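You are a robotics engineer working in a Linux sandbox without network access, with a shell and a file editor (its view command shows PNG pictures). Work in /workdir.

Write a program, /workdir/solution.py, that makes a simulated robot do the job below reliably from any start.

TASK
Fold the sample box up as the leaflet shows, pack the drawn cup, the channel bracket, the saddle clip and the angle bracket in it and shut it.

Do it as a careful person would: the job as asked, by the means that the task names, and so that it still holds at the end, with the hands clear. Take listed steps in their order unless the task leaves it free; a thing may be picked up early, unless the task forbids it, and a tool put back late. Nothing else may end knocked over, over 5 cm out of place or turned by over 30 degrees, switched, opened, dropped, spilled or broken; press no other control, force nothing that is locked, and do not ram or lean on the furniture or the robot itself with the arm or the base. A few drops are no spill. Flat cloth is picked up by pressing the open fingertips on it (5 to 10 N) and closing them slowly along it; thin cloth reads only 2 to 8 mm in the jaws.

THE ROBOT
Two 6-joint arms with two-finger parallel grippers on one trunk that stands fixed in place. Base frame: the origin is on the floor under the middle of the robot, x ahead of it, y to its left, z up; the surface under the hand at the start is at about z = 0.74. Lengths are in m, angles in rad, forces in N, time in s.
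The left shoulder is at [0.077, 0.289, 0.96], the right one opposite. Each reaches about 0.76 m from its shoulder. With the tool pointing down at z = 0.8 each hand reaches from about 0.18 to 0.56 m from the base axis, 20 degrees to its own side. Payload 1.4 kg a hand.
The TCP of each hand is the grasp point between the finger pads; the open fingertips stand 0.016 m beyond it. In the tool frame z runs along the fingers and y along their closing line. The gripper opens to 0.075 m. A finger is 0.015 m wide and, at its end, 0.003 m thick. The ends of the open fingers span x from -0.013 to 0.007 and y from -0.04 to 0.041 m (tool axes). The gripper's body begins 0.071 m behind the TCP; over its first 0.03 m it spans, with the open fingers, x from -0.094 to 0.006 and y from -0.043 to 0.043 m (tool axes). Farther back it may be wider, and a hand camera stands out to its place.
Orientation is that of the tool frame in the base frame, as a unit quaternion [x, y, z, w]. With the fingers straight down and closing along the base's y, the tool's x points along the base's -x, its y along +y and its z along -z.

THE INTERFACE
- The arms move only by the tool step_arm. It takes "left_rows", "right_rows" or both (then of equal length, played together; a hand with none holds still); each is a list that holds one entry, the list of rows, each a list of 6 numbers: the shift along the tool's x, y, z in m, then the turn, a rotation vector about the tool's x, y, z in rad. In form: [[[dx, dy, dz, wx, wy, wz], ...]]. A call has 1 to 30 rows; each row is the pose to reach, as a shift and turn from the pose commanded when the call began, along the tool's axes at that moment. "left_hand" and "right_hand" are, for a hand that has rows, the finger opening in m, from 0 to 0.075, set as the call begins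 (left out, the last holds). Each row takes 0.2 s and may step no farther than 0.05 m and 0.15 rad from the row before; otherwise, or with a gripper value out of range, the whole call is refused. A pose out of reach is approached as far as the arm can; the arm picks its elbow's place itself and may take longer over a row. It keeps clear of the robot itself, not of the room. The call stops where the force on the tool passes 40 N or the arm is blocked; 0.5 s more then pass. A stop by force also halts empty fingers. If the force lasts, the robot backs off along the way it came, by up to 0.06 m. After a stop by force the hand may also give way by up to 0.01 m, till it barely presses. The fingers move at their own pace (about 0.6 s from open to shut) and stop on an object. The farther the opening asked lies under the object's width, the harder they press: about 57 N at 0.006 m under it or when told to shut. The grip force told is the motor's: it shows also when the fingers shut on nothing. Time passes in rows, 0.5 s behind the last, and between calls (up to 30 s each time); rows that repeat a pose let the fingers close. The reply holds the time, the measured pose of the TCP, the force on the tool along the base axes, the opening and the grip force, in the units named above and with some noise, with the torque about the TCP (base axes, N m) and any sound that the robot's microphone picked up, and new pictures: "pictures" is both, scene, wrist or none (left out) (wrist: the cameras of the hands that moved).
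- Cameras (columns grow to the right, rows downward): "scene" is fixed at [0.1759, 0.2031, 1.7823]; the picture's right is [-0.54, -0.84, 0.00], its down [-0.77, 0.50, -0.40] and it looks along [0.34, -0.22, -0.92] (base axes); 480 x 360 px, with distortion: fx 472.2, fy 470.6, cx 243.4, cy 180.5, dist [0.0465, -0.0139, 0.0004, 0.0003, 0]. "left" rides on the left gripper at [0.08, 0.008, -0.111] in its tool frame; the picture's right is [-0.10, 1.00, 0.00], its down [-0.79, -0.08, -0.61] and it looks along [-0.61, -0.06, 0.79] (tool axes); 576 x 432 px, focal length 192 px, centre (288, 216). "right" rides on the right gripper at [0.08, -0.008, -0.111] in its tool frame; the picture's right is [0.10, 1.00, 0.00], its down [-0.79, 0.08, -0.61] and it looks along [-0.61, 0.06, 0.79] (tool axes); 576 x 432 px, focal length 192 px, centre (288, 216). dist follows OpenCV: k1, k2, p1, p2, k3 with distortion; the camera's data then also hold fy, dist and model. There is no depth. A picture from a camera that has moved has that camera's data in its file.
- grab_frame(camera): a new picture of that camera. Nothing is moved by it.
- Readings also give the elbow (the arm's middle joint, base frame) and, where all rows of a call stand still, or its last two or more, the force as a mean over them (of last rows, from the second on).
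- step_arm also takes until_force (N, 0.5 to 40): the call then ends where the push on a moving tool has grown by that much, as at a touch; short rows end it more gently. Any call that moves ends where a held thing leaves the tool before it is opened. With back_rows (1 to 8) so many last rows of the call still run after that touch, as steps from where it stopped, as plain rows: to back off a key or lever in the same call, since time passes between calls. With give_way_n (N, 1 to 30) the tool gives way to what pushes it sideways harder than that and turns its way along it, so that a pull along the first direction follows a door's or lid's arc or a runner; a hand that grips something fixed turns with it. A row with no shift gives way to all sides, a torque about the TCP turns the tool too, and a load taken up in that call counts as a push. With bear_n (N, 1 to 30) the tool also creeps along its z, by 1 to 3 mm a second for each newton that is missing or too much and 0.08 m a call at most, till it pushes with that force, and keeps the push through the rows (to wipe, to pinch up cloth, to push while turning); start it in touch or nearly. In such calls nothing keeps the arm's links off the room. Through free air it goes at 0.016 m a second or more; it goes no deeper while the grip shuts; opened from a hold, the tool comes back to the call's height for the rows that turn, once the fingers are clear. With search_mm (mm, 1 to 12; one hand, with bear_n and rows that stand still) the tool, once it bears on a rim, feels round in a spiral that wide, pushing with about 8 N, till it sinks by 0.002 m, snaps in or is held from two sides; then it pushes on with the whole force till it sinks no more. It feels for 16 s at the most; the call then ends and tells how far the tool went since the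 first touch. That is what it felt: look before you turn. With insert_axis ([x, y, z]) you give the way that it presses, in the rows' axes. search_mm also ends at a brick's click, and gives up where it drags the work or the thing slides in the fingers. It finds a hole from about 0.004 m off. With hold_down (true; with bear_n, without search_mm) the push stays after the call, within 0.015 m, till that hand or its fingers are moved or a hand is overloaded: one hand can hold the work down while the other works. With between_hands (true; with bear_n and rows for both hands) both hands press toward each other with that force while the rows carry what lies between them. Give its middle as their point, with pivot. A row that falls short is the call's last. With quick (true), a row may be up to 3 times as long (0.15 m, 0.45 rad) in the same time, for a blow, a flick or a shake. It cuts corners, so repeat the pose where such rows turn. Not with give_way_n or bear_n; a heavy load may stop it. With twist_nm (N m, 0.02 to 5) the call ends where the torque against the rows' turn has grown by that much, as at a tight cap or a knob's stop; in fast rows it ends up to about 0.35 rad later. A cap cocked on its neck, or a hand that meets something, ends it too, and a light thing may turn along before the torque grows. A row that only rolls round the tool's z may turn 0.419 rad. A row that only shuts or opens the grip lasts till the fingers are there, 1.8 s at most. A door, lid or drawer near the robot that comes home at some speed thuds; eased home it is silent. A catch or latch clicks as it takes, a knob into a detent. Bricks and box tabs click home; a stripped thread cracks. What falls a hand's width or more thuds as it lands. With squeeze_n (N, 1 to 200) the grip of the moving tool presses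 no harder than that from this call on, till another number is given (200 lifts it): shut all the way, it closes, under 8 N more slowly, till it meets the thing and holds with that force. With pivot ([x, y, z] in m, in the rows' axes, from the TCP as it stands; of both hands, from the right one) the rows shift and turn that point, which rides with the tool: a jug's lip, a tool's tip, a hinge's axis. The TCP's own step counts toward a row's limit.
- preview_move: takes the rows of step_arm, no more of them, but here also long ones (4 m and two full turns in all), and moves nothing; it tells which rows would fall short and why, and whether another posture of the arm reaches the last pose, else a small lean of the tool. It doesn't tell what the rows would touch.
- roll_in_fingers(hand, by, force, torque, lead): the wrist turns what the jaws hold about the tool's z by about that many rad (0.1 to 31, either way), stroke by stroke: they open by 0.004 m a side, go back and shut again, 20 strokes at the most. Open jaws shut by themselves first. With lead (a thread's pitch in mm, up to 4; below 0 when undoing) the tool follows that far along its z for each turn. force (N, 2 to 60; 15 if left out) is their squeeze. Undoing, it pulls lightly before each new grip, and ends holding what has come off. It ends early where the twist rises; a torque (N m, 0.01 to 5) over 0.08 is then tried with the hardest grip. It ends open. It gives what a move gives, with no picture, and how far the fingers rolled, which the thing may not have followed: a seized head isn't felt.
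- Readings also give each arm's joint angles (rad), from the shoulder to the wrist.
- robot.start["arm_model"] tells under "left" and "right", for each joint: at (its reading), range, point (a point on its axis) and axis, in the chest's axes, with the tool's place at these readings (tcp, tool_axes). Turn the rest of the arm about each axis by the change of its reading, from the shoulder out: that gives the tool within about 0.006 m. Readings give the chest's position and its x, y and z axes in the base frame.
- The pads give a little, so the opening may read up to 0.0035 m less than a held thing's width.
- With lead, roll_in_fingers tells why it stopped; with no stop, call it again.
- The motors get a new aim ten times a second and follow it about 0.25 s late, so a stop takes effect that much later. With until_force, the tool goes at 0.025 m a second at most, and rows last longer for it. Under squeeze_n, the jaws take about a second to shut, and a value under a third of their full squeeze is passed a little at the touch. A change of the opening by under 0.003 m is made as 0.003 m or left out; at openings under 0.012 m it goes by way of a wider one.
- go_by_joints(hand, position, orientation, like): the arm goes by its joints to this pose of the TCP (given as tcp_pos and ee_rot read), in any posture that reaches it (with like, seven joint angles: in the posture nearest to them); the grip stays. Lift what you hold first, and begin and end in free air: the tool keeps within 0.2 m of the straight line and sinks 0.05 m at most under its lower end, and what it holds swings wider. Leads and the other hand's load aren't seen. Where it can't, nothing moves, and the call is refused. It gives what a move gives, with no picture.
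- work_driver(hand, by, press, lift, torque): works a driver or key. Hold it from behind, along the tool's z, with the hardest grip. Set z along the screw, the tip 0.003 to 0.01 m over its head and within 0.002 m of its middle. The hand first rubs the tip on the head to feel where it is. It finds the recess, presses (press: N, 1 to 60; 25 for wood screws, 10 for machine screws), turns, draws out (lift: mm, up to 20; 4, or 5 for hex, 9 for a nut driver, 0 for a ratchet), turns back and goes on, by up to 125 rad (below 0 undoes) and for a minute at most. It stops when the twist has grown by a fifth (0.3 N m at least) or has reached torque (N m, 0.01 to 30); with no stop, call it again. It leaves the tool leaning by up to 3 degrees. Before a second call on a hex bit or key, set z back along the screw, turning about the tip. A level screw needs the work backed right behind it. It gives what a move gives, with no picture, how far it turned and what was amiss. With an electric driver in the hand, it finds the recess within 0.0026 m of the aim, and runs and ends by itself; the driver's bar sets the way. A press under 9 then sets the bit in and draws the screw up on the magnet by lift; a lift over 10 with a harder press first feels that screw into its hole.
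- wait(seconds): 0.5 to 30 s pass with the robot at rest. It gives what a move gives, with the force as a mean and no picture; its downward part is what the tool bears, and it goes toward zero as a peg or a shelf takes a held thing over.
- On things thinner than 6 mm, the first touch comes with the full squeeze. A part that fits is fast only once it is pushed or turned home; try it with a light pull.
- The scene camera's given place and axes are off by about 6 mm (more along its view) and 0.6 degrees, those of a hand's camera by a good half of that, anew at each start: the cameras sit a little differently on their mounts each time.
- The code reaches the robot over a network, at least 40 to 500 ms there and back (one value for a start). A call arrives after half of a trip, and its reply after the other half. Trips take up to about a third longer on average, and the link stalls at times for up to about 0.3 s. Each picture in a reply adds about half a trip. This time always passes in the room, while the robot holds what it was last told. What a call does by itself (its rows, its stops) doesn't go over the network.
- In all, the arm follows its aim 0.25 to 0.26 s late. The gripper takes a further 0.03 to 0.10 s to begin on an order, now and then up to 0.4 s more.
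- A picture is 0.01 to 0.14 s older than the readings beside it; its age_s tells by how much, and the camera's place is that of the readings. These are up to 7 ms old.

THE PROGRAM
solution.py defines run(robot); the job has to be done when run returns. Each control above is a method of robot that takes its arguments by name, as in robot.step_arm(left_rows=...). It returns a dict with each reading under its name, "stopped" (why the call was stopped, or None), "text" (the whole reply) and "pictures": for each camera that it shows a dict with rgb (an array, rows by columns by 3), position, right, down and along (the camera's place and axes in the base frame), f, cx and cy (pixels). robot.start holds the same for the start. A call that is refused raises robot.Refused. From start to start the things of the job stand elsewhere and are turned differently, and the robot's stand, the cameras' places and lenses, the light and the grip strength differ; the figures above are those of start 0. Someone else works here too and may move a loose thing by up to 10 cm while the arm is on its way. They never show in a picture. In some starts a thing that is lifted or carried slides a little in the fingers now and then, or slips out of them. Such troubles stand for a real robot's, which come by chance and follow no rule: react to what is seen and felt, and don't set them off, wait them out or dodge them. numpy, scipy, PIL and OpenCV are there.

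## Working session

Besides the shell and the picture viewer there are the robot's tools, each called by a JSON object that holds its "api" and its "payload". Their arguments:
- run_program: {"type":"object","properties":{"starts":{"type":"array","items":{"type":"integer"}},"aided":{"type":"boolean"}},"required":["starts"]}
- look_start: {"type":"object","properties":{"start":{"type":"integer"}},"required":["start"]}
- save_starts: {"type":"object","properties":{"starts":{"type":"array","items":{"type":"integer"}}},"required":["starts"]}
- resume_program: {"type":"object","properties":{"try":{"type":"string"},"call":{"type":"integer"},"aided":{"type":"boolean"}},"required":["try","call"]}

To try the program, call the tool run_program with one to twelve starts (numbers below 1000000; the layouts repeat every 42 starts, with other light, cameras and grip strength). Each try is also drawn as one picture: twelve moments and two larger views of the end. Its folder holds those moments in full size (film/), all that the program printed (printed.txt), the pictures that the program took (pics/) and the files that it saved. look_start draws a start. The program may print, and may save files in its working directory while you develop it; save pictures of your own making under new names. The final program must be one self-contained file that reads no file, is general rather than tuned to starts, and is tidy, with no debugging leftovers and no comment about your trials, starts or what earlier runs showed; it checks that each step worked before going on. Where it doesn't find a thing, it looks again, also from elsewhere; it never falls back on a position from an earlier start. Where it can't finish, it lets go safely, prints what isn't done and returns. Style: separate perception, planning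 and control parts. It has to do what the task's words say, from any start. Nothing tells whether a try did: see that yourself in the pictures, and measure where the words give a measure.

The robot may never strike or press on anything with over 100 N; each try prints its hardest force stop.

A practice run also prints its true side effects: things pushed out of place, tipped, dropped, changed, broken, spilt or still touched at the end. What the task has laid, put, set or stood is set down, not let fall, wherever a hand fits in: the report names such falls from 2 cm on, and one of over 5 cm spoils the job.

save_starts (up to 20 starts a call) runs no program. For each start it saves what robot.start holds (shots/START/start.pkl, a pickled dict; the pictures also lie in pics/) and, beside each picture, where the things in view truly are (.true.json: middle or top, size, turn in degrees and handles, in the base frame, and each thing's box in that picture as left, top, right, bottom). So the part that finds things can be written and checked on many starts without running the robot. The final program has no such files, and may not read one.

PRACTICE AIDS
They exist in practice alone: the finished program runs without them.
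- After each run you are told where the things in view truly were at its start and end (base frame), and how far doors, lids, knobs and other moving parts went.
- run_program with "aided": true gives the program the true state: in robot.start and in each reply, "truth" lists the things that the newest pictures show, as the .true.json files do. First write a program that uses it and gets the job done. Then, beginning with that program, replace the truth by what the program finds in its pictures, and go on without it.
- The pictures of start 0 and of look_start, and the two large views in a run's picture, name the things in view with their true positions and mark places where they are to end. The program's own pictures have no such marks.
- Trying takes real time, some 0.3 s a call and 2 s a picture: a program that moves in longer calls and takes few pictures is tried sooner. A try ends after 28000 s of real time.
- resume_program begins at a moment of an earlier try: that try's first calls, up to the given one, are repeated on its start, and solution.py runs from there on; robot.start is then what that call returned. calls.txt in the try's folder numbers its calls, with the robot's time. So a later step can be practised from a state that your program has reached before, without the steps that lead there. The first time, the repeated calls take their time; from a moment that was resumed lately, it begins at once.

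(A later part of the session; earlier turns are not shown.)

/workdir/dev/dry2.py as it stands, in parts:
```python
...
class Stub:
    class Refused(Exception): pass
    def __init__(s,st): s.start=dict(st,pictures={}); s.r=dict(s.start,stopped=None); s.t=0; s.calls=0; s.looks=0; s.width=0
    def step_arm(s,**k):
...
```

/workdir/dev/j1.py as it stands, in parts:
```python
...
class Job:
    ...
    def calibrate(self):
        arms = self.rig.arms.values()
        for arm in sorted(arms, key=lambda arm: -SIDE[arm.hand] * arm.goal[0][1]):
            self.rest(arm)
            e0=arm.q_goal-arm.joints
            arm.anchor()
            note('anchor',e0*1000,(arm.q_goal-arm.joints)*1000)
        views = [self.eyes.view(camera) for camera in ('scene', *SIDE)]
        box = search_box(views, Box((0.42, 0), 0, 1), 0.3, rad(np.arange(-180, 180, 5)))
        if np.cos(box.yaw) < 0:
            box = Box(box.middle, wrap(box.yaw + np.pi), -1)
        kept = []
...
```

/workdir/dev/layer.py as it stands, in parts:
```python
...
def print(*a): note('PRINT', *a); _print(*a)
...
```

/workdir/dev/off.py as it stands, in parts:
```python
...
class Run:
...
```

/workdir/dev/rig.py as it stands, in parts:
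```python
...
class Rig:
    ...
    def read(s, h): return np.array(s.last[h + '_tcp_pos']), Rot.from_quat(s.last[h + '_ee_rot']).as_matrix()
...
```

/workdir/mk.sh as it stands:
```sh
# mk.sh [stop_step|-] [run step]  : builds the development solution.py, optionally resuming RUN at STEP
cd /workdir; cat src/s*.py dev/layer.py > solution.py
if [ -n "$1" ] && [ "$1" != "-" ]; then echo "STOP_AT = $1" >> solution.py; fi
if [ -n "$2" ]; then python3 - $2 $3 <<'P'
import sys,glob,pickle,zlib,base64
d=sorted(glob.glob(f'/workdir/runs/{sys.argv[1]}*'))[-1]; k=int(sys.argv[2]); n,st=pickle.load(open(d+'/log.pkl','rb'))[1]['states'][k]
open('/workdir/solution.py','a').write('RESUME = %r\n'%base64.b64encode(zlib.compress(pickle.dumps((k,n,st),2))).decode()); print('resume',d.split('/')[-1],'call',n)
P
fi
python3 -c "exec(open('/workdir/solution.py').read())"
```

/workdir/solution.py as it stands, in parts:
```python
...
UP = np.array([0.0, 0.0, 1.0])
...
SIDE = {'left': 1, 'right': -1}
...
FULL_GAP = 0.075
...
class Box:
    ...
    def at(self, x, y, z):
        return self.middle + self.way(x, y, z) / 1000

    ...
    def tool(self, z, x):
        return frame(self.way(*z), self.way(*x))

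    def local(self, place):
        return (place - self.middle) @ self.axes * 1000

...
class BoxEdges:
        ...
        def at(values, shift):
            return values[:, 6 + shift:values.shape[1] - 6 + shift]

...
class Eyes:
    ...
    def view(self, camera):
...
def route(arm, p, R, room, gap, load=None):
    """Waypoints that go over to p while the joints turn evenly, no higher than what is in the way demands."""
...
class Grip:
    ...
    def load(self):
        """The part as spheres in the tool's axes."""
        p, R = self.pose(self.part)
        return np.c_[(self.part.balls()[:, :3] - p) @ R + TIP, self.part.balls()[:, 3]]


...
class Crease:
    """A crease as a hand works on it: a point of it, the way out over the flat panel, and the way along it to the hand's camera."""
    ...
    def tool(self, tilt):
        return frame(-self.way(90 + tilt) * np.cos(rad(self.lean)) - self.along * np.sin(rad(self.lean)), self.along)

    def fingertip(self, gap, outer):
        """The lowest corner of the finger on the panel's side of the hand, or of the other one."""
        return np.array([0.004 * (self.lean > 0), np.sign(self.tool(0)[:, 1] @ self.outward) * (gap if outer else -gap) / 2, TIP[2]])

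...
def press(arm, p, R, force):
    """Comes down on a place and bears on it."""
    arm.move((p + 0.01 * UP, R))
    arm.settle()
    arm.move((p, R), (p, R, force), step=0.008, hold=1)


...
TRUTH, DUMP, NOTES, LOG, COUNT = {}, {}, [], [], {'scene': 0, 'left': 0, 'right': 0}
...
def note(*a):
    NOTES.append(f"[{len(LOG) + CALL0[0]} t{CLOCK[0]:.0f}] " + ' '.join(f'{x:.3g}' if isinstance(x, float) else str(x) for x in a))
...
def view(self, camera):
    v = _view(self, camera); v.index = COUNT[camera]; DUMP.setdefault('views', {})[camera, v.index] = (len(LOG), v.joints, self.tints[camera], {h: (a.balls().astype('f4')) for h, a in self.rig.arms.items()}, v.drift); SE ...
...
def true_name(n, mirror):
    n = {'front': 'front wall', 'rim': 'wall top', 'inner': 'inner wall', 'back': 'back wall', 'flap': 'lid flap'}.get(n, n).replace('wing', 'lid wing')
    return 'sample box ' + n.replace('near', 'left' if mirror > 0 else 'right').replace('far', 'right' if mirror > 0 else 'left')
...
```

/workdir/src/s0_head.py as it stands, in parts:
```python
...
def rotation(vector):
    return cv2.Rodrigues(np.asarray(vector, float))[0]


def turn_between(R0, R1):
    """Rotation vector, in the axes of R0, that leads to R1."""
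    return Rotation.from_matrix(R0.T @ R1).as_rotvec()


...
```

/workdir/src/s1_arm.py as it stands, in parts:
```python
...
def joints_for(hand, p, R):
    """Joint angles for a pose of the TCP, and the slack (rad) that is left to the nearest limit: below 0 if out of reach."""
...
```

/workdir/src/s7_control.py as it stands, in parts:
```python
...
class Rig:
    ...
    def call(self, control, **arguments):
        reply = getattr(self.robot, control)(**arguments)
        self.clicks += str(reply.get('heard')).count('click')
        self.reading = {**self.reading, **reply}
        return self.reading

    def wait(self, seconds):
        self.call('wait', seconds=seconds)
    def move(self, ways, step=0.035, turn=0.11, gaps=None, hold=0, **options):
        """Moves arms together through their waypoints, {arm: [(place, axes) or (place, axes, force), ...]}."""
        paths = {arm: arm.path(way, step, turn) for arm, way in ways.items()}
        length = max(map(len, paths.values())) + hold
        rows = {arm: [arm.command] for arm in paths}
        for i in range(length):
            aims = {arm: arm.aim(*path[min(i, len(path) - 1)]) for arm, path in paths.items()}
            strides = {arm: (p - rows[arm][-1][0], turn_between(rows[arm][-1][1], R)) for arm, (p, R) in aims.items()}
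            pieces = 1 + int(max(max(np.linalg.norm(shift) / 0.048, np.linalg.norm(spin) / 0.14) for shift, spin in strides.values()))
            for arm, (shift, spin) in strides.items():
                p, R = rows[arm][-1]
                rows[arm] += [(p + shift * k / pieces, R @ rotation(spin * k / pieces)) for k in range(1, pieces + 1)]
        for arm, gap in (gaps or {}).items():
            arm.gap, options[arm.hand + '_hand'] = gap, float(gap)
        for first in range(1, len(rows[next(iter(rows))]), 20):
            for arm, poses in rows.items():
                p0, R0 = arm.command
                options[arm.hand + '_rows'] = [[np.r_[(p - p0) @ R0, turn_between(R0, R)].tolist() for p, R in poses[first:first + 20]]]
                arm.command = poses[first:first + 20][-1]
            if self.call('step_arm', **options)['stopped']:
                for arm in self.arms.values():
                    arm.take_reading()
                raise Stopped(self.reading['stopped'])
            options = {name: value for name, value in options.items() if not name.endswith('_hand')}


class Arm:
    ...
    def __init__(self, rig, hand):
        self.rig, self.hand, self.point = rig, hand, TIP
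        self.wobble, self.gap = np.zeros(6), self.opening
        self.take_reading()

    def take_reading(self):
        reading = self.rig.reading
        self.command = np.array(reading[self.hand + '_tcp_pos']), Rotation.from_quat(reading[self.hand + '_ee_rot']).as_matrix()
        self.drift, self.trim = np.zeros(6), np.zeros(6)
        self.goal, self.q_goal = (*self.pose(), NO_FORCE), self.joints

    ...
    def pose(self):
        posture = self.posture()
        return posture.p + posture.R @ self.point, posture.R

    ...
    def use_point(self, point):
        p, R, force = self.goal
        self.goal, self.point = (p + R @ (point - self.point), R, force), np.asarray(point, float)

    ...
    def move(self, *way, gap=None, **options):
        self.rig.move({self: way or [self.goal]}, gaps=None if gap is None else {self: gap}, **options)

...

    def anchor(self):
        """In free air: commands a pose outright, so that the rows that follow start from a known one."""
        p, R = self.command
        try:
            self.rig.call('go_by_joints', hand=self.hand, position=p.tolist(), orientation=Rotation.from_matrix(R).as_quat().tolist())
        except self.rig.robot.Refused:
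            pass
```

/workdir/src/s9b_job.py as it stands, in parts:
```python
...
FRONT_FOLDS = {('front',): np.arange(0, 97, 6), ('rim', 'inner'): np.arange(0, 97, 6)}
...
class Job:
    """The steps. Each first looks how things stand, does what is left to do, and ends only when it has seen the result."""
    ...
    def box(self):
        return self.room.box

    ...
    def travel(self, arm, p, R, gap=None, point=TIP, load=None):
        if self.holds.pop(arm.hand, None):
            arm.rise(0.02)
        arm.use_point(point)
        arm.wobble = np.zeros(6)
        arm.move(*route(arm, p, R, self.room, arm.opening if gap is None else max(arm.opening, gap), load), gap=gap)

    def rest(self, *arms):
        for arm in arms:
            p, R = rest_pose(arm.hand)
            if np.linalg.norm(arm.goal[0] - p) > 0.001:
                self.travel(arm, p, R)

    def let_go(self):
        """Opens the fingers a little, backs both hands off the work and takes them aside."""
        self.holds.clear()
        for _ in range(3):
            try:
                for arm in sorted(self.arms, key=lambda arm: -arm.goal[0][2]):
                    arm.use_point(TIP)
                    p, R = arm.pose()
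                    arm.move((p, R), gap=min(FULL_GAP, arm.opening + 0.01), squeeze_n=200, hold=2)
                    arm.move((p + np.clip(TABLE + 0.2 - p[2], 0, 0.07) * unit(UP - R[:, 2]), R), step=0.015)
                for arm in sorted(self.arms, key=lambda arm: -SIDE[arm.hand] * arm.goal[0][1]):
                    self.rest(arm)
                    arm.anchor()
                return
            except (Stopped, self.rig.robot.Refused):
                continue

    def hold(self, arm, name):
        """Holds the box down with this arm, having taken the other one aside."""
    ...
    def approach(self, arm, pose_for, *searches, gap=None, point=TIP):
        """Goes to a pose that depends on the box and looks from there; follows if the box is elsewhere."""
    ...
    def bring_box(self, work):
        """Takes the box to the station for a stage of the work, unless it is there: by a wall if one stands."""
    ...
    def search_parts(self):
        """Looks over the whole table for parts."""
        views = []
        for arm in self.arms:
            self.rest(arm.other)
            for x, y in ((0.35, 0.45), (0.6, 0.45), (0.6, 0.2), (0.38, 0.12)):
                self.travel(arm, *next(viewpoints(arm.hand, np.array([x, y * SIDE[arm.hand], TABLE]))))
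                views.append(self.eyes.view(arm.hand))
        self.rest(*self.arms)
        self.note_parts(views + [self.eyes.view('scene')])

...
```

```bash
cd /workdir; cat > tmp/t9.py <<'P'
exec(open('/workdir/dev/off.py').read())
r=Run(sys.argv[1]); h='right'; cmd=None
for i,(n,kw,rep) in enumerate(r.log[:int(sys.argv[2])]):
    if h+'_tcp_pos' not in rep: continue
    p,R=np.array(rep[h+'_tcp_pos']),Rotation.from_quat(rep[h+'_ee_rot']).as_matrix()
    if n=='go_by_joints' and kw['hand']==h: cmd=np.array(kw['position']),Rotation.from_quat(kw['orientation']).as_matrix()
    elif rep.get('stopped'): cmd=p,R
    elif cmd and h+'_rows' in kw:
        d=np.array(kw[h+'_rows'][0][-1]); cmd=cmd[0]+cmd[1]@d[:3],cmd[1]@rotation(d[3:])
        if not rep['arms'][h][0][2].any() and len(kw[h+'_rows'][0])>3 or 'reach' in rep['text']: print(i+87,((p-cmd[0])*1000).round(0),np.degrees(turn_between(cmd[1],R)).round(1),((joints_for(h,p,R)[0]-joints_for(h,*cmd)[0])*1000).round(0),'REACH' if 'reach' in rep['text'] else '')
P
python3 tmp/t9.py 052 270 | sed 's/\. */ /g'; grep -l "front" runs/0[1234]*/printed.txt | tr '\n' ' '
```

```text
137 [-5 -5 -8 ] [-2 1  0 6  0 1] [ -8 15 1 22 -14 -6 ] 
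138 [-5 -3 -3 ] [-0 4  3 2 -0 6] [  0 33 -22 41 19 -15 ] 
139 [-3 -2 2 ] [ 1 2 2 -0 6] [ 11 15 -22 34 33 -5 ] 
151 [-0 -3 1 ] [ 0 6 -0 2  0 5] [ -7 -13 16 -13 4 4 ] 
152 [ 2 -3 2 ] [0 6 0 1 0 7] [-7 -7 2 -3 6 7 ] 
176 [-1 0 2 ] [ 0 5  0 1 -0 2] [  4 -14 14 -9 6 3 ] 
178 [-1 -0 2 ] [0 6 0 1 0 ] [  3 -18 25 -17 7 6 ] 
180 [ 0 -2 -2 ] [-0 8 -0 2  0 1] [-12 9 -3 5 -13 -11 ] 
187 [60 32 26 ] [12 9 -5 2 -3 9] [  -0 -102 -62 -60 104 -24 ] REACH
190 [5 5 6 ] [ 1 7 -0 6 -0 5] [  9 -21 -4 -11 9 11 ] 
192 [ 8 6 10 ] [ 2 4 -1 3 -0 8] [  5 -26 -7 -15 10 -0 ] 
199 [66 35 27 ] [14 4 -5 8 -4 3] [  -1 -110 -60 -80 115 -30 ] REACH
202 [7 7 8 ] [ 2 4 -1 1 -1 1] [  9 -34 -1 -19 5 11 ] 
204 [10 6 12 ] [ 2 9 -1 4 -1 3] [  4 -31 -13 -11 14 -8 ] 
234 [13 7 10 ] [ 2 9 -1 5 -1 4] [  0 -26 -16 -13 14 -15 ] 
236 [11 7 9 ] [ 3 -1 6 -1 2] [  5 -29 -10 -20 18 -7 ] 
238 [11 9 9 ] [-3 2 -3 -1 3] [ 14 -38 -4 -36 2 -4 ] 
239 [12 10 10 ] [-4 4 -0 -1 3] [ 13 -34 -7 -37 -7 -6 ] 
241 [13 6 8 ] [-3 6  1 6 -0 7] [  4 -27 -6 -35 1 -6 ] 
243 [6 6 8 ] [-2 9  1 -0 9] [ 14 -40 9 -23 3 -0 ] 
244 [4 9 5 ] [ 0 2 -2 1  1 2] [  7 -17 -8 -12 -5 28 ] 
247 [5 6 4 ] [-0 5 -2 1 -1 1] [ 15 -18 -3 -17 8 -2 ] 
250 [10 8 11 ] [-3 7 -0 6 -1 2] [ 16 -32 -13 -21 3 -3 ] 
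252 [13 7 8 ] [-3 4  1 9 -0 6] [  2 -23 -7 -38 -7 -7 ] 
254 [14 8 11 ] [-3 9  1 9 -0 5] [  9 -41 -3 -32 -3 1 ] 
255 [15 7 10 ] [ 2 2 -3 3 -0 ] [  1 -29 -15 -21 23 1 ] 
258 [12 8 10 ] [-0 6 -3 6 -1 3] [ 15 -32 -16 -14 18 -5 ] 
261 [10 7 10 ] [-3 7 -0 6 -1 ] [ 14 -35 -7 -25 3 -0 ] 
263 [12 8 10 ] [-3 6  1 8 -0 7] [  6 -28 -6 -36 -4 -8 ] 
265 [16 9 11 ] [-4 1  1 5 -0 4] [ 12 -33 -9 -35 3 4 ] 
266 [14 8 10 ] [ 2 1 -3 4  0 2] [  3 -30 -15 -22 23 7 ] 
269 [12 7 11 ] [-0 5 -3 4 -1 1] [ 12 -31 -18 -10 18 -5 ] 
272 [10 7 11 ] [-3 5 -0 8 -1 3] [ 14 -31 -15 -17 5 -5 ] 
274 [13 7 10 ] [-3 9  1 4 -0 4] [  7 -29 -5 -39 1 -0 ] 
276 [16 10 10 ] [-4 2  1 3 -0 ] [ 15 -31 -8 -38 4 13 ] 
277 [15 8 10 ] [ 2 -3 4  0 3] [ -0 -27 -20 -17 22 7 ] 
280 [12 7 10 ] [-0 4 -3 5 -1 1] [ 12 -32 -15 -11 20 -5 ] 
284 [3 5 7 ] [-1 2 -3 1 -0 5] [ 11 -39 13 -32 5 3 ] 
287 [4 7 2 ] [-1 6 -2 7 -0 1] [  3 -31 26 -27 -45 6 ] 
298 [-4 -0 2 ] [ 0 2  0 4 -0 ] [ -0 -12 9 9 -5 -1 ] 
301 [-0 -2 2 ] [ 0 2 -0 5  0 6] [ -5 -16 17 -11 1 6 ] 
302 [ 1 -1 3 ] [ 0 6 -0 3  0 5] [ -3 -12 9 -7 5 7 ] 
304 [-3 -2 -5 ] [-1 -0 1  0 6] [-5 11 1 3 -9 5 ] 
306 [ 8 3 -9 ] [ 0 9 -0 3 -0 4] [  0 31 -16 -32 3 -6 ] 
307 [ 4 -8 -7 ] [ 1 2 -3 2 -5 5] [  7 14 -8 -19 58 -88 ] 
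310 [ -0 -13 3 ] [1 0 7 2 9] [-28 -8 8 21 13 22 ] 
313 [-1 -4 -5 ] [-0 5  0 9  0 7] [-6 15 -1 4 3 5 ] 
317 [-1 -4 3 ] [0 1 0 6 0 5] [-4 -8 4 9 9 5 ] 
319 [ 4 -1 8 ] [ 0 9 -0 3 -0 ] [ -4 -15 -7 7 6 -2 ] 
323 [-2 -0 -2 ] [-0 9 -0 0 1] [ -2 8 -6 9 -11 -2 ] 
324 [ 3 -2 4 ] [ 1 2 -0 1  0 7] [ -4 -15 10 -12 9 11 ] 
331 [ 3 2 -2 ] [-0 3 -0 2 -0 4] [ 7 11 -5 -8 -4 -1 ] 
332 [-2 0 -5 ] [-0 2  0 7  0 1] [-2 9 12 -7 2 -3 ] 
338 [ 1 -0 1 ] [-0 5 -0 4 -0 1] [-4 -6 4 -6 -6 -6 ] 
347 [-5 -9 -6 ] [ 1 8  1 5 -0 3] [-10 23 3 11 17 -1 ] 
349 [-2 0 -3 ] [0 6 0 6 0 2] [ 5 11 -2 3 6 7 ] 
runs/013_start40/printed.txt runs/017_start40/printed.txt runs/022_start40/printed.txt runs/023_start40/printed.txt runs/024_start40/printed.txt runs/049_start40/printed.txt 
```

```bash
cd /workdir; for r in 022 023 024 025 026; do echo == $r; ls runs/${r}_start40 | tr '\n' ' '; done; grep -n "front" runs/024_start40/printed.txt | cut -c1-220 | head -30; sed -n 1,60p dev/at.sh | head -20
```

```text
== 022
calls.txt film film.png log.pkl pics printed.txt solution.py == 023
calls.txt film film.png log.pkl pics printed.txt solution.py == 024
calls.txt film film.png log.pkl pics printed.txt solution.py == 025
calls.txt film film.png log.pkl pics printed.txt solution.py == 026
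calls.txt film film.png log.pkl pics printed.txt solution.py 4:top t3.2 n-1.9 r t79 tip 54,-60,27 err -0,-5,0 gap 69.8 2 {'Rfrontear': -1, 'Rside': 135, 'Rbackear': -1} (0.387, -0.047, 0.741, -4.0, 0)
5:released r t82 tip 107,-56,77 err 1,-1,1 gap 69.5 0 {'Rfrontear': -1, 'Rside': 80, 'Rbackear': -1} 
8:top t5.6 n-1.0 r t151 tip -58,-53,28 err -3,2,0 gap 69.8 2 {'Lside': 137, 'Lbackear': -4, 'Lfrontear': -4, 'Rbackear': -1, 'Rside': 80, 'Rfrontear': -1} (0.388, -0.047, 0.741, -4.0, 0)
9:released r t154 tip -106,-55,77 err 0,-0,0 gap 69.5 0 {'Lside': 81, 'Lbackear': -1, 'Lfrontear': -1, 'Rbackear': -1, 'Rside': 80} 
10:round r t159 tip -83,-71,34 err -18,-12,-7 gap 45.4 0 {'Lfrontear': 8, 'Lside': 103, 'Lbackear': -1, 'Rbackear': -1, 'Rside': 80} 
11:beside r t160 tip -122,-69,35 err -29,-11,1 gap 45.4 0 {'Lfrontear': 7, 'backwall': 1, 'Lside': 116, 'Lbackear': -1, 'frontwall': -2, 'Rbackear': -1, 'Rside': 80, 'walltop': 1, 'innerwall': 1} (0.388, -0.047, 0.742, -
12:shut r t168 tip -99,-64,32 err -5,-6,-2 gap 10.1 0 {'Lfrontear': -1, 'Lside': 98, 'Lbackear': -1, 'frontwall': 1, 'Rbackear': -1, 'Rside': 80, 'walltop': 1} (0.388, -0.047, 0.741, -4.0, 0)
13:off r t169 tip -94,-56,81 err -1,2,2 gap 29.9 0 {'Lbackear': -1, 'Lside': 81, 'Lfrontear': -1, 'Rbackear': -1, 'Rside': 80, 'frontwall': 1, 'walltop': 1} 
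14:round r t175 tip 79,-60,43 err 14,-1,2 gap 45.7 0 {'Rfrontear': 1, 'Rside': 100, 'Lbackear': -1, 'Lside': 81, 'Rbackear': -1} 
15:beside r t176 tip 111,-60,40 err 17,-2,6 gap 45.7 0 {'Rfrontear': 1, 'Rside': 120, 'Lbackear': -1, 'Lside': 81, 'Rbackear': -1} 
16:shut r t184 tip 99,-59,35 err 5,-1,1 gap 9.0 0 {'Rfrontear': 1, 'Rside': 94, 'Lbackear': -1, 'Lside': 81, 'Rbackear': -1} 
17:off r t185 tip 95,-62,76 err 1,-4,-3 gap 30.2 0 {'Rfrontear': 1, 'Lbackear': -1, 'Lside': 81, 'Rside': 80, 'Rbackear': -1} (0.388, -0.048, 0.741, -4.0, 0)
18:a15 r t207 tip -7,-120,1 err 5,-0,-2 gap 66.6 13 {'innerwall': 12, 'walltop': 12, 'Lbackear': -1, 'Lside': 81, 'Lfrontear': -1, 'Rfrontear': 1, 'Rbackear': -1, 'Rside': 80} 
19:open r t210 tip -11,-121,10 err 1,-2,0 gap 73.8 0 {'walltop': 1, 'Lbackear': -1, 'Lside': 81, 'Lfrontear': -1, 'Rfrontear': 1, 'Rbackear': -1, 'Rside': 80} 
20:a24 r t226 tip -14,-128,-2 err -2,-9,-5 gap 50.4 16 {'innerwall': 18, 'walltop': 13, 'Lbackear': -1, 'Lfrontear': -1, 'Lside': 81, 'Rfrontear': 1, 'Rbackear': -1, 'Rside': 80} 
21:open r t228 tip -12,-124,11 err -0,-5,2 gap 73.4 0 {'walltop': 2, 'innerwall': 2, 'Lbackear': -1, 'Lfrontear': -1, 'Lside': 81, 'Rfrontear': 1, 'Rbackear': -1, 'Rside': 80} 
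22:under r t235 tip 0,-185,6 err 0,-2,-0 gap 0.0 44 {'innerwall': 2, 'walltop': 2, 'Lbackear': -1, 'Lside': 81, 'Rbackear': -1, 'Rside': 80, 'Rfrontear': 1, 'Lfrontear': -1} 
23:10 17 F0.0,0.0 r t236 tip -3,-178,27 err -3,-0,-1 gap 0.0 45 {'innerwall': 2, 'walltop': 2, 'Lbackear': -1, 'Lside': 81, 'Rbackear': -1, 'Rside': 80, 'Lfrontear': -1, 'Rfrontear': 1} 
24:25 22 F0.0,0.2 r t238 tip -2,-163,55 err -2,0,-1 gap 0.0 45 {'innerwall': 2, 'walltop': 2, 'Lbackear': -1, 'Lside': 81, 'Rbackear': -1, 'Rfrontear': 1, 'Lfrontear': -1, 'Rside': 80} 
25:40 35 F0.0,0.6 r t240 tip -1,-134,74 err -1,1,1 gap 0.0 44 {'innerwall': 2, 'walltop': 2, 'Lbackear': -1, 'Lside': 81, 'Rfrontear': 1, 'Lfrontear': -1, 'Rbackear': -1, 'Rside': 80} 
26:55 40 F-0.1,0.3 r t241 tip -1,-111,82 err -1,1,1 gap 0.0 44 {'Lbackear': -1, 'Lside': 81, 'walltop': 2, 'innerwall': 2, 'Rfrontear': 1, 'Lfrontear': -1, 'Rbackear': -1, 'Rside': 80} 
27:70 45 F-0.1,-0.0 r t242 tip 1,-87,83 err 1,1,0 gap 0.0 44 {'Lbackear': -1, 'Lside': 81, 'walltop': 2, 'Rfrontear': 1, 'innerwall': 2, 'Lfrontear': -1, 'Rbackear': -1, 'Rside': 80} 
28:85 50 F0.2,0.1 r t244 tip -1,-65,79 err -1,-0,-1 gap 15.1 0 {'Lbackear': -1, 'Lside': 81, 'walltop': 2, 'Rfrontear': 1, 'Lfrontear': -1, 'innerwall': 2, 'Rbackear': -1, 'Rside': 80} 
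29:90 65 F0.1,0.5 r t245 tip 1,-52,72 err 1,1,1 gap 29.9 0 {'Lbackear': -1, 'Lside': 81, 'walltop': 2, 'Rfrontear': 1, 'Lfrontear': -1, 'innerwall': 2, 'Rbackear': -1, 'Rside': 80} 
30:90 80 F0.2,0.5 r t246 tip -1,-50,65 err -1,0,1 gap 45.0 0 {'Lbackear': -1, 'Lside': 81, 'walltop': 2, 'Rfrontear': 1, 'Lfrontear': -1, 'innerwall': 2, 'Rbackear': -1, 'Rside': 80} 
31:90 95 F0.0,0.3 r t247 tip 1,-49,57 err 1,-0,1 gap 45.0 0 {'Lbackear': -1, 'Lside': 81, 'walltop': 2, 'Rfrontear': 1, 'Lfrontear': -1, 'innerwall': 2, 'Rbackear': -1, 'Rside': 80} 
32:90 110 F-0.1,-0.0 r t248 tip -1,-49,49 err -1,-0,1 gap 42.1 0 {'Lbackear': -1, 'Lside': 81, 'walltop': 2, 'Rfrontear': 1, 'Lfrontear': -1, 'innerwall': 2, 'Rside': 80, 'Rbackear': -1} 
33:90 125 F-0.1,-0.3 r t249 tip -0,-52,40 err -0,-0,-1 gap 33.8 0 {'walltop': 2, 'Lbackear': -1, 'Lside': 81, 'Rfrontear': 1, 'Lfrontear': -1, 'innerwall': 2, 'Rside': 80, 'Rbackear': -1} 
34:90 140 F-0.0,-0.0 r t250 tip -0,-57,34 err -0,-1,-1 gap 27.0 0 {'walltop': 2, 'Lbackear': -1, 'Lside': 81, 'Rfrontear': 1, 'Lfrontear': -1, 'innerwall': 2, 'Rside': 80, 'Rbackear': -1} 
35:90 155 F-0.1,0.2 r t252 tip 0,-62,29 err 0,-0,-0 gap 20.2 0 {'walltop': 2, 'Lbackear': -1, 'Lside': 81, 'Rfrontear': 1, 'Lfrontear': -1, 'innerwall': 2, 'Rside': 80, 'Rbackear': -1} 
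# at.sh RUN TIME: index in the log and call number
python3 - $1 $2 <<'P'
import pickle,glob,sys
d=glob.glob(f'/workdir/runs/{sys.argv[1]}*')[0]; log,st=pickle.load(open(d+'/log.pkl','rb')); n=len(open(d+'/calls.txt').read().strip().split('\n'))-len(log)+1
print([(i,i+n,r['clock']) for i,(_,k,r) in enumerate(log) if abs(r['clock']-float(sys.argv[2]))<1.5])
P
```

```bash
cd /workdir; grep -l "inner=-20,wait=2,squeeze=11" runs/0*/solution.py | tr '\n' ' '; cat > tmp/t10.py <<'P'
import pickle,glob,sys,numpy as np
for run in sys.argv[1:]:
    d=glob.glob(f'/workdir/runs/{run}*')[0]; log=pickle.load(open(d+'/log.pkl','rb')); log=log[0] if isinstance(log,tuple) else log; on=0; T={}; out=[]
    for i,(n,kw,r) in enumerate(log):
        if kw.get('squeeze_n')==11: on=5; out.append('|')
        for t in r.get('truth') or []: T[t['name']]=t
        if on: 
            on-=1
            if r.get('truth'): out.append('g%.0f %s'%(r['right_finger_gap']*1000,'/'.join('%.1f'%T['sample box '+k]['now'] for k in ('front wall','wall top','inner wall'))))
    print(run,'; '.join(out)[:600])
P
python3 tmp/t10.py $(grep -l "squeeze=11" runs/0*/solution.py | cut -c6-8 | head -8); python3 - <<'P'
import pickle
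log,_=pickle.load(open('/workdir/runs/052_start40/log.pkl','rb')); T={}
for i,(n,kw,r) in enumerate(log):
    if kw.get('squeeze_n')==11:
        print(i+87,[round(log[i+k][2]['right_finger_gap']*1000) for k in (0,1)],[t['now'] for t in log[i+1][2].get('truth') or [] if t['name'][11:] in ('wall top','inner wall')],end='; ')
P
```

```text
runs/025_start40/solution.py runs/026_start40/solution.py runs/027_start40/solution.py runs/028_start40/solution.py 025 |; g70 -0.1/0.5/-0.0; g58 -0.2/17.6/14.4; g74 -0.0/3.9/0.3; g74 -0.0/3.9/0.3; g74 -0.0/3.9/0.3; |; g72 -0.1/3.9/0.3; g50 -0.3/21.9/22.0; g74 -0.0/5.9/5.3; g74 -0.0/5.9/5.3; g60 -0.0/5.9/5.3
026 |; g66 -0.1/0.8/-0.0; g56 -0.2/17.1/15.1; g74 -0.0/3.6/0.8; g74 -0.0/3.6/0.8; g74 -0.0/3.6/0.8; |; g67 -0.2/3.5/0.9; g50 -0.3/22.1/22.7; g73 -0.0/5.3/5.7; g73 -0.0/5.3/5.7; g60 -0.0/5.3/5.7
027 |; g67 -0.1/0.7/-0.0; g60 -0.2/17.7/15.2; g73 -0.0/3.5/0.8; g73 -0.0/3.5/0.8; g73 -0.0/3.5/0.8; |; g67 -0.2/3.6/0.9; g48 -0.3/17.4/25.4; g73 -0.0/5.3/6.8; g73 -0.0/5.3/6.8; g60 -0.0/5.3/6.8
028 |; g72 -0.1/0.4/-0.0; g21 -0.1/0.8/-0.4; g73 -0.0/0.8/-0.4; g73 -0.0/0.8/-0.4; g73 -0.0/0.8/-0.4; |; g68 -0.1/0.8/-0.3; g48 -0.3/13.5/23.0; g73 -0.0/4.2/5.6; g73 -0.0/4.2/5.6; g59 -0.0/4.2/5.6
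345 [67, 22] [0.9, -0.0]; 356 [70, 19] [1.1, -0.3]; 368 [68, 19] [0.9, -0.2]; 377 [71, 20] [1.0, -0.1]; 389 [68, 22] [0.8, -0.4]; 401 [67, 19] [0.7, -0.0]; 413 [67, 19] [0.8, 0.1]; 425 [71, 18] [1.0, 0.1]; 437 [69, 21] [0.8, 0.0]; 449 [67, 21] [0.8, -0.4]; 461 [71, 21] [1.0, 0.3]; 471 [72, 19] [0.7, -0.0]; 513 [68, 22] [0.5, -0.5]; 525 [69, 19] [0.2, -0.0]; 537 [68, 20] [0.8, -0.2]; 549 [67, 19] [0.8, 0.1]; 560 [72, 19] [0.8, -0.3]; 572 [66, 19] [0.9, -0.1]; 584 [68, 21] [0.2, -0.1]; 596 [65, 19] [0.9, -0.2]; 608 [67, 20] [0.9, -0.3]; 620 [66, 19] [0.9, -0.2]; 631 [68, 19] [0.8, -0.1]; 643 [66, 22] [1.3, -1.4]; 667 [70, 20] [2.0, -1.3]; 679 [68, 19] [1.6, -1.2]; 691 [69, 19] [2.5, -0.3]; 703 [68, 21] [2.2, -0.5]; 715 [69, 19] [2.2, -0.6]; 727 [69, 20] [2.4, -0.8]; 739 [72, 22] [2.2, -0.6]; 751 [66, 53] [13.4, 16.5]; 763 [68, 20] [2.9, -0.7]; 773 [72, 19] [3.2, -0.6]; 783 [72, 20] [3.1, -0.6]; 795 [67, 19] [3.2, -0.7]; 
```

```bash
cd /workdir; python3 - <<'P'
p='src/s7_control.py'; s=open(p).read()
s=s.replace("""        self.reading = {**self.reading, **reply}
""","""        self.reading = {**self.reading, **reply}
        for hand, arm in self.arms.items():
            arm.adrift |= hand + ' hand out of reach' in reply['text']
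""")
s=s.replace("self.wobble, self.gap = np.zeros(6), self.opening","self.wobble, self.adrift = np.zeros(6), True")
s=s.replace("""            arm.gap, options[arm.hand + '_hand'] = gap, float(gap)""","""            options[arm.hand + '_hand'] = float(gap)""")
a=s.index('    def anchor(')
s=s[:a]+'''    def anchor(self):
        """In free air: after rows that fell short, commands a pose outright, so that the next rows start from a known one."""
        p, R = self.command
        self.trim = np.zeros(6)
        if self.adrift:
            try:
                self.rig.call('go_by_joints', hand=self.hand, position=p.tolist(), orientation=Rotation.from_matrix(R).as_quat().tolist())
                self.adrift = False
            except self.rig.robot.Refused:
                pass


'''
s=s.replace("""        self.drift, self.trim = np.zeros(6), np.zeros(6)
""","""        self.drift, self.trim, self.adrift = np.zeros(6), np.zeros(6), True
""").replace("self.wobble, self.adrift = np.zeros(6), True","self.wobble = np.zeros(6)")
open(p,'w').write(s)
p='src/s9b_job.py'; s=open(p).read()
s=s.replace("""        arm.wobble = np.zeros(6)
        arm.move(*route(arm, p, R, self.room, arm.opening if gap is None else max(arm.opening, gap), load), gap=gap)
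""","""        arm.wobble = np.zeros(6)
        arm.move(*route(arm, p, R, self.room, arm.opening if gap is None else max(arm.opening, gap), load), gap=gap)
        arm.anchor()
""")
s=s.replace("""                for arm in sorted(self.arms, key=lambda arm: -SIDE[arm.hand] * arm.goal[0][1]):
                    self.rest(arm)
                    arm.anchor()
""","""                self.rest(*self.arms)
""").replace("""        for arm in sorted(self.arms, key=lambda arm: -SIDE[arm.hand] * arm.goal[0][1]):
            self.rest(arm)
            arm.anchor()
""","""        self.rest(*self.arms)
""").replace("""        for arm in arms:
            p, R = rest_pose""","""        for arm in sorted(arms, key=lambda arm: -SIDE[arm.hand] * arm.goal[0][1]):
            p, R = rest_pose""")
open(p,'w').write(s)
P
grep -n "\.gap\b" src/s[79]*.py | grep -v grip; sed -i 's/s.r=dict(s.start,stopped=None)/s.r=dict(s.start,stopped=None,text="")/' dev/dry2.py
cat > dev/x2.py <<'P'
def tr(*names): return '/'.join('%.1f'%TRUTH[true_name(n,1)]['now'] for n in names)
def xstroke(arm, crease, angle, behind, squeeze, lev, N=24):
    gap = min(FULL_GAP, (crease.length + behind + 7) / 1000)
    p, level, tipped, force = crease.at(-behind, 0, 1.5), crease.tool(lev), crease.tool(angle), -N * UP
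    arm.use_point(crease.fingertip(gap, outer=False))
    arm.move((p + 0.02 * UP, level), gap=gap)
    press(arm, p, level, force); r0=np.degrees(turn_between(crease.tool(0),arm.pose()[1])).round(1)
    arm.move(gap=0.02, squeeze_n=squeeze, hold=6); g0=arm.opening; r1=np.degrees(turn_between(crease.tool(0),arm.pose()[1])).round(1)
    arm.point = crease.fingertip(arm.opening, outer=False)
    arm.move((p, tipped, force), turn=0.05, hold=3); JOB[0].eyes.view(arm.hand)
    note('x',lev,squeeze,angle,r0,r1,'g',round(g0*1000),round(arm.opening*1000),tr('front','rim','inner'),JOB[0].box.local(arm.pose()[0]).round(0))
    arm.move((p, tipped), (p + 0.007 * UP, tipped), gap=gap, hold=1)
def exp(J):
    a=J.front_arm
    J.bring_box('walls'); J.hold(J.lid_arm,'base')
    J.approach(a, lambda box: (box.at(-8, -135, 75), Crease(box, 'front').tool(0)))
    for lev,sq in ((-2,11),(-4,11),(-6,11),(-2,16),(-4,16),(-6,16),(-8,16),(-4,22)):
        xstroke(a,Crease(J.box,'inner'),12,20,sq,lev)
    for lev,sq,ang in ((-5,16,24),(-5,16,32)):
        xstroke(a,Crease(J.box,'inner'),ang,20,sq,lev); J.approach(a, lambda box: (box.at(-8, -135, 75), Crease(box, 'front').tool(0)),FRONT_FOLDS)
    raise Enough
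Job.fold_sides=exp
P
sh mk.sh - 049 2; cat dev/x2.py >> solution.py
```

```text
resume 049_start40 call 86
```

{"api": "resume_program", "payload": {"try": "049_start40", "call": 86, "aided": true}}

```text
start 40: the program ran to its end; ended at 373 s after 113 calls; force stops 0; side effects: sample box is still touched; picture: runs/053_start40/film.png
truly, at the start (base frame, m): sample box middle [0.407, -0.031, 0.741], turned -6.0 degrees; drawn cup middle [0.383, -0.358, 0.749], turned 87.0 degrees; sample box inside top [0.407, -0.029, 0.743], turned -6.0 degrees; channel bracket middle [0.32, -0.323, 0.749], turned 113.0 degrees; saddle clip middle [0.374, 0.359, 0.749], turned -81.0 degrees; angle bracket middle [0.492, 0.403, 0.749], turned 139.0 degrees; sample box left front ear middle [0.284, -0.126, 0.741], turned to -0.0 degrees (shut 90.0, open 0.0); sample box front wall middle [0.395, -0.137, 0.741], turned to -0.0 degrees (shut 90.0, open 0.0); sample box left side middle [0.295, -0.019, 0.741], turned to 0.0 degrees (shut 90.0, open 0.0); sample box wall top middle [0.392, -0.166, 0.741], turned to -0.0 degrees (shut 90.0, open 0.0); sample box inner wall middle [0.389, -0.194, 0.741], turned to -0.0 degrees (shut 90.0, open 0.0); sample box left back ear middle [0.307, 0.087, 0.741], turned to 0.0 degrees (shut 90.0, open 0.0); sample box left lid wing middle [0.328, 0.191, 0.741], turned to 0.0 degrees (shut 90.0, open 0.0); sample box right front ear middle [0.507, -0.149, 0.741], turned to -0.0 degrees (shut 90.0, open 0.0); sample box back wall middle [0.418, 0.076, 0.741], turned to -0.0 degrees (shut 90.0, open 0.0); sample box right side middle [0.518, -0.042, 0.741], turned to 0.0 degrees (shut 90.0, open 0.0)
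truly, at the end (base frame, m): sample box middle [0.373, -0.057, 0.741], turned -1.0 degrees; drawn cup middle [0.449, -0.422, 0.749], turned 88.0 degrees; sample box inside top [0.373, -0.055, 0.743], turned -1.0 degrees; channel bracket middle [0.349, -0.459, 0.749], turned 111.0 degrees; saddle clip middle [0.374, 0.359, 0.749], turned -81.0 degrees; angle bracket middle [0.492, 0.403, 0.749], turned 139.0 degrees; sample box back wall middle [0.374, 0.05, 0.741], turned to 0.1 degrees (shut 90.0, open 0.0); sample box inner wall middle [0.371, -0.221, 0.748], turned to 15.0 degrees (shut 90.0, open 0.0); sample box wall top middle [0.371, -0.193, 0.742], turned to 0.8 degrees (shut 90.0, open 0.0); sample box front wall middle [0.371, -0.164, 0.741], turned to -0.0 degrees (shut 90.0, open 0.0); sample box left back ear middle [0.262, 0.051, 0.742], turned to 0.2 degrees (shut 90.0, open 0.0); sample box left side middle [0.26, -0.056, 0.742], turned to 0.2 degrees (shut 90.0, open 0.0); sample box right back ear middle [0.486, 0.048, 0.742], turned to 0.2 degrees (shut 90.0, open 0.0); sample box right side middle [0.485, -0.059, 0.742], turned to 0.1 degrees (shut 90.0, open 0.0); sample box left front ear middle [0.259, -0.163, 0.742], turned to 0.0 degrees (shut 90.0, open 0.0); sample box right front ear middle [0.483, -0.166, 0.742], turned to 0.1 degrees (shut 90.0, open 0.0)
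truly, parts that move: sample box left front ear turns from 90 (shut) to 0 (open) degrees: -0 at the start, -0 to -0 on the way, 0 at the end; sample box front wall turns from 90 (shut) to 0 (open) degrees: -0 at the start, -0.3 to -0 on the way, -0 at the end; sample box left side turns from 90 (shut) to 0 (open) degrees: 0 at the start, 0 to 0.2 on the way, 0.2 at the end; sample box wall top turns from 90 (shut) to 0 (open) degrees: -0 at the start, -1.1 to 10.5 on the way, 0.8 at the end; sample box inner wall turns from 90 (shut) to 0 (open) degrees: -0 at the start, -0.4 to 39.1 on the way, 15 at the end; sample box left back ear turns from 90 (shut) to 0 (open) degrees: 0 at the start, 0 to 0.2 on the way, 0.2 at the end; sample box left lid wing turns from 90 (shut) to 0 (open) degrees: 0 at the start, 0 to 0.2 on the way, 0.2 at the end; sample box right front ear turns from 90 (shut) to 0 (open) degrees: -0 at the start, -0 to 0.1 on the way, 0.1 at the end
```

```bash
cd /workdir; cut -c1-170 runs/053_start40/notes.txt
```

```text
[86 t145] === 2 fold up the sides
[90 t155] drag
[94 t162] look r1 q0.83:106 at 381,-55,-0 err 1,-3,0 w1
[97 t168] look l1 q0.94:72 at 380,-53,0 err -1,-1,0 w3
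[104 t178] look r2 q0.90:69 at 382,-55,0 err 2,-3,1 w1
[113 t194] x -2 11 12 [-1.5 -0.3 -0.2] [-1.6 -0.4 -0.2] g 69 39 -0.1/0.8/-0.2 [ -10. -107.   -1.]
[123 t214] x -4 11 12 [-1.7  0.2 -0.2] [-1.8  0.6 -0.2] g 62 58 -0.2/8.7/8.7 [ -16. -126.    1.]
[131 t232] x -6 11 12 [-3.2 -0.4 -0.2] [-2.1 -0.5 -0.2] g 59 24 -0.2/1.5/0.9 [ -11. -116.   -2.]
[141 t251] x -2 16 12 [-1.3 -0.1 -0.1] [-1.5  0.1  0.1] g 67 66 -0.2/9.4/9.2 [ -13. -119.    1.]
[149 t269] x -4 16 12 [-1.7  0.3 -0. ] [-1.9  0.3 -0. ] g 56 55 -0.2/9.4/9.6 [ -13. -129.    2.]
[159 t289] x -6 16 12 [-2.9 -0.1  0.4] [-2.4  0.   0.6] g 50 49 -0.2/4.5/15.5 [ -13. -135.    2.]
[168 t308] x -8 16 12 [-5.8  0.2  0. ] [-3.1  0.1 -0.3] g 38 19 -0.0/-1.1/1.2 [ -14. -137.   -1.]
[178 t327] x -4 22 12 [-1.6 -0.5 -0.3] [-1.9  0.  -0.1] g 56 52 -0.3/7.5/12.8 [ -12. -131.    1.]
[185 t345] x -5 16 24 [-2.2 -0.  -0.3] [-2.3  0.1 -0.1] g 54 51 -0.3/10.5/22.4 [ -15. -131.    1.]
[188 t350] look r12 q0.94:65 at 382,-55,0 err 1,-2,1 w2 fr=1(-0) ri=2(1) in=2(5)
[196 t368] x -5 16 32 [-1.9 -1.1 -0.7] [-1.9 -0.9 -0.7] g 59 50 -0.3/7.4/39.1 [ -10. -128.   -1.]
[199 t373] look r14 q0.94:64 at 382,-55,0 err 1,-2,1 w2 fr=1(-0) ri=6(1) in=6(15)
[199 t373] cpu 6
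```

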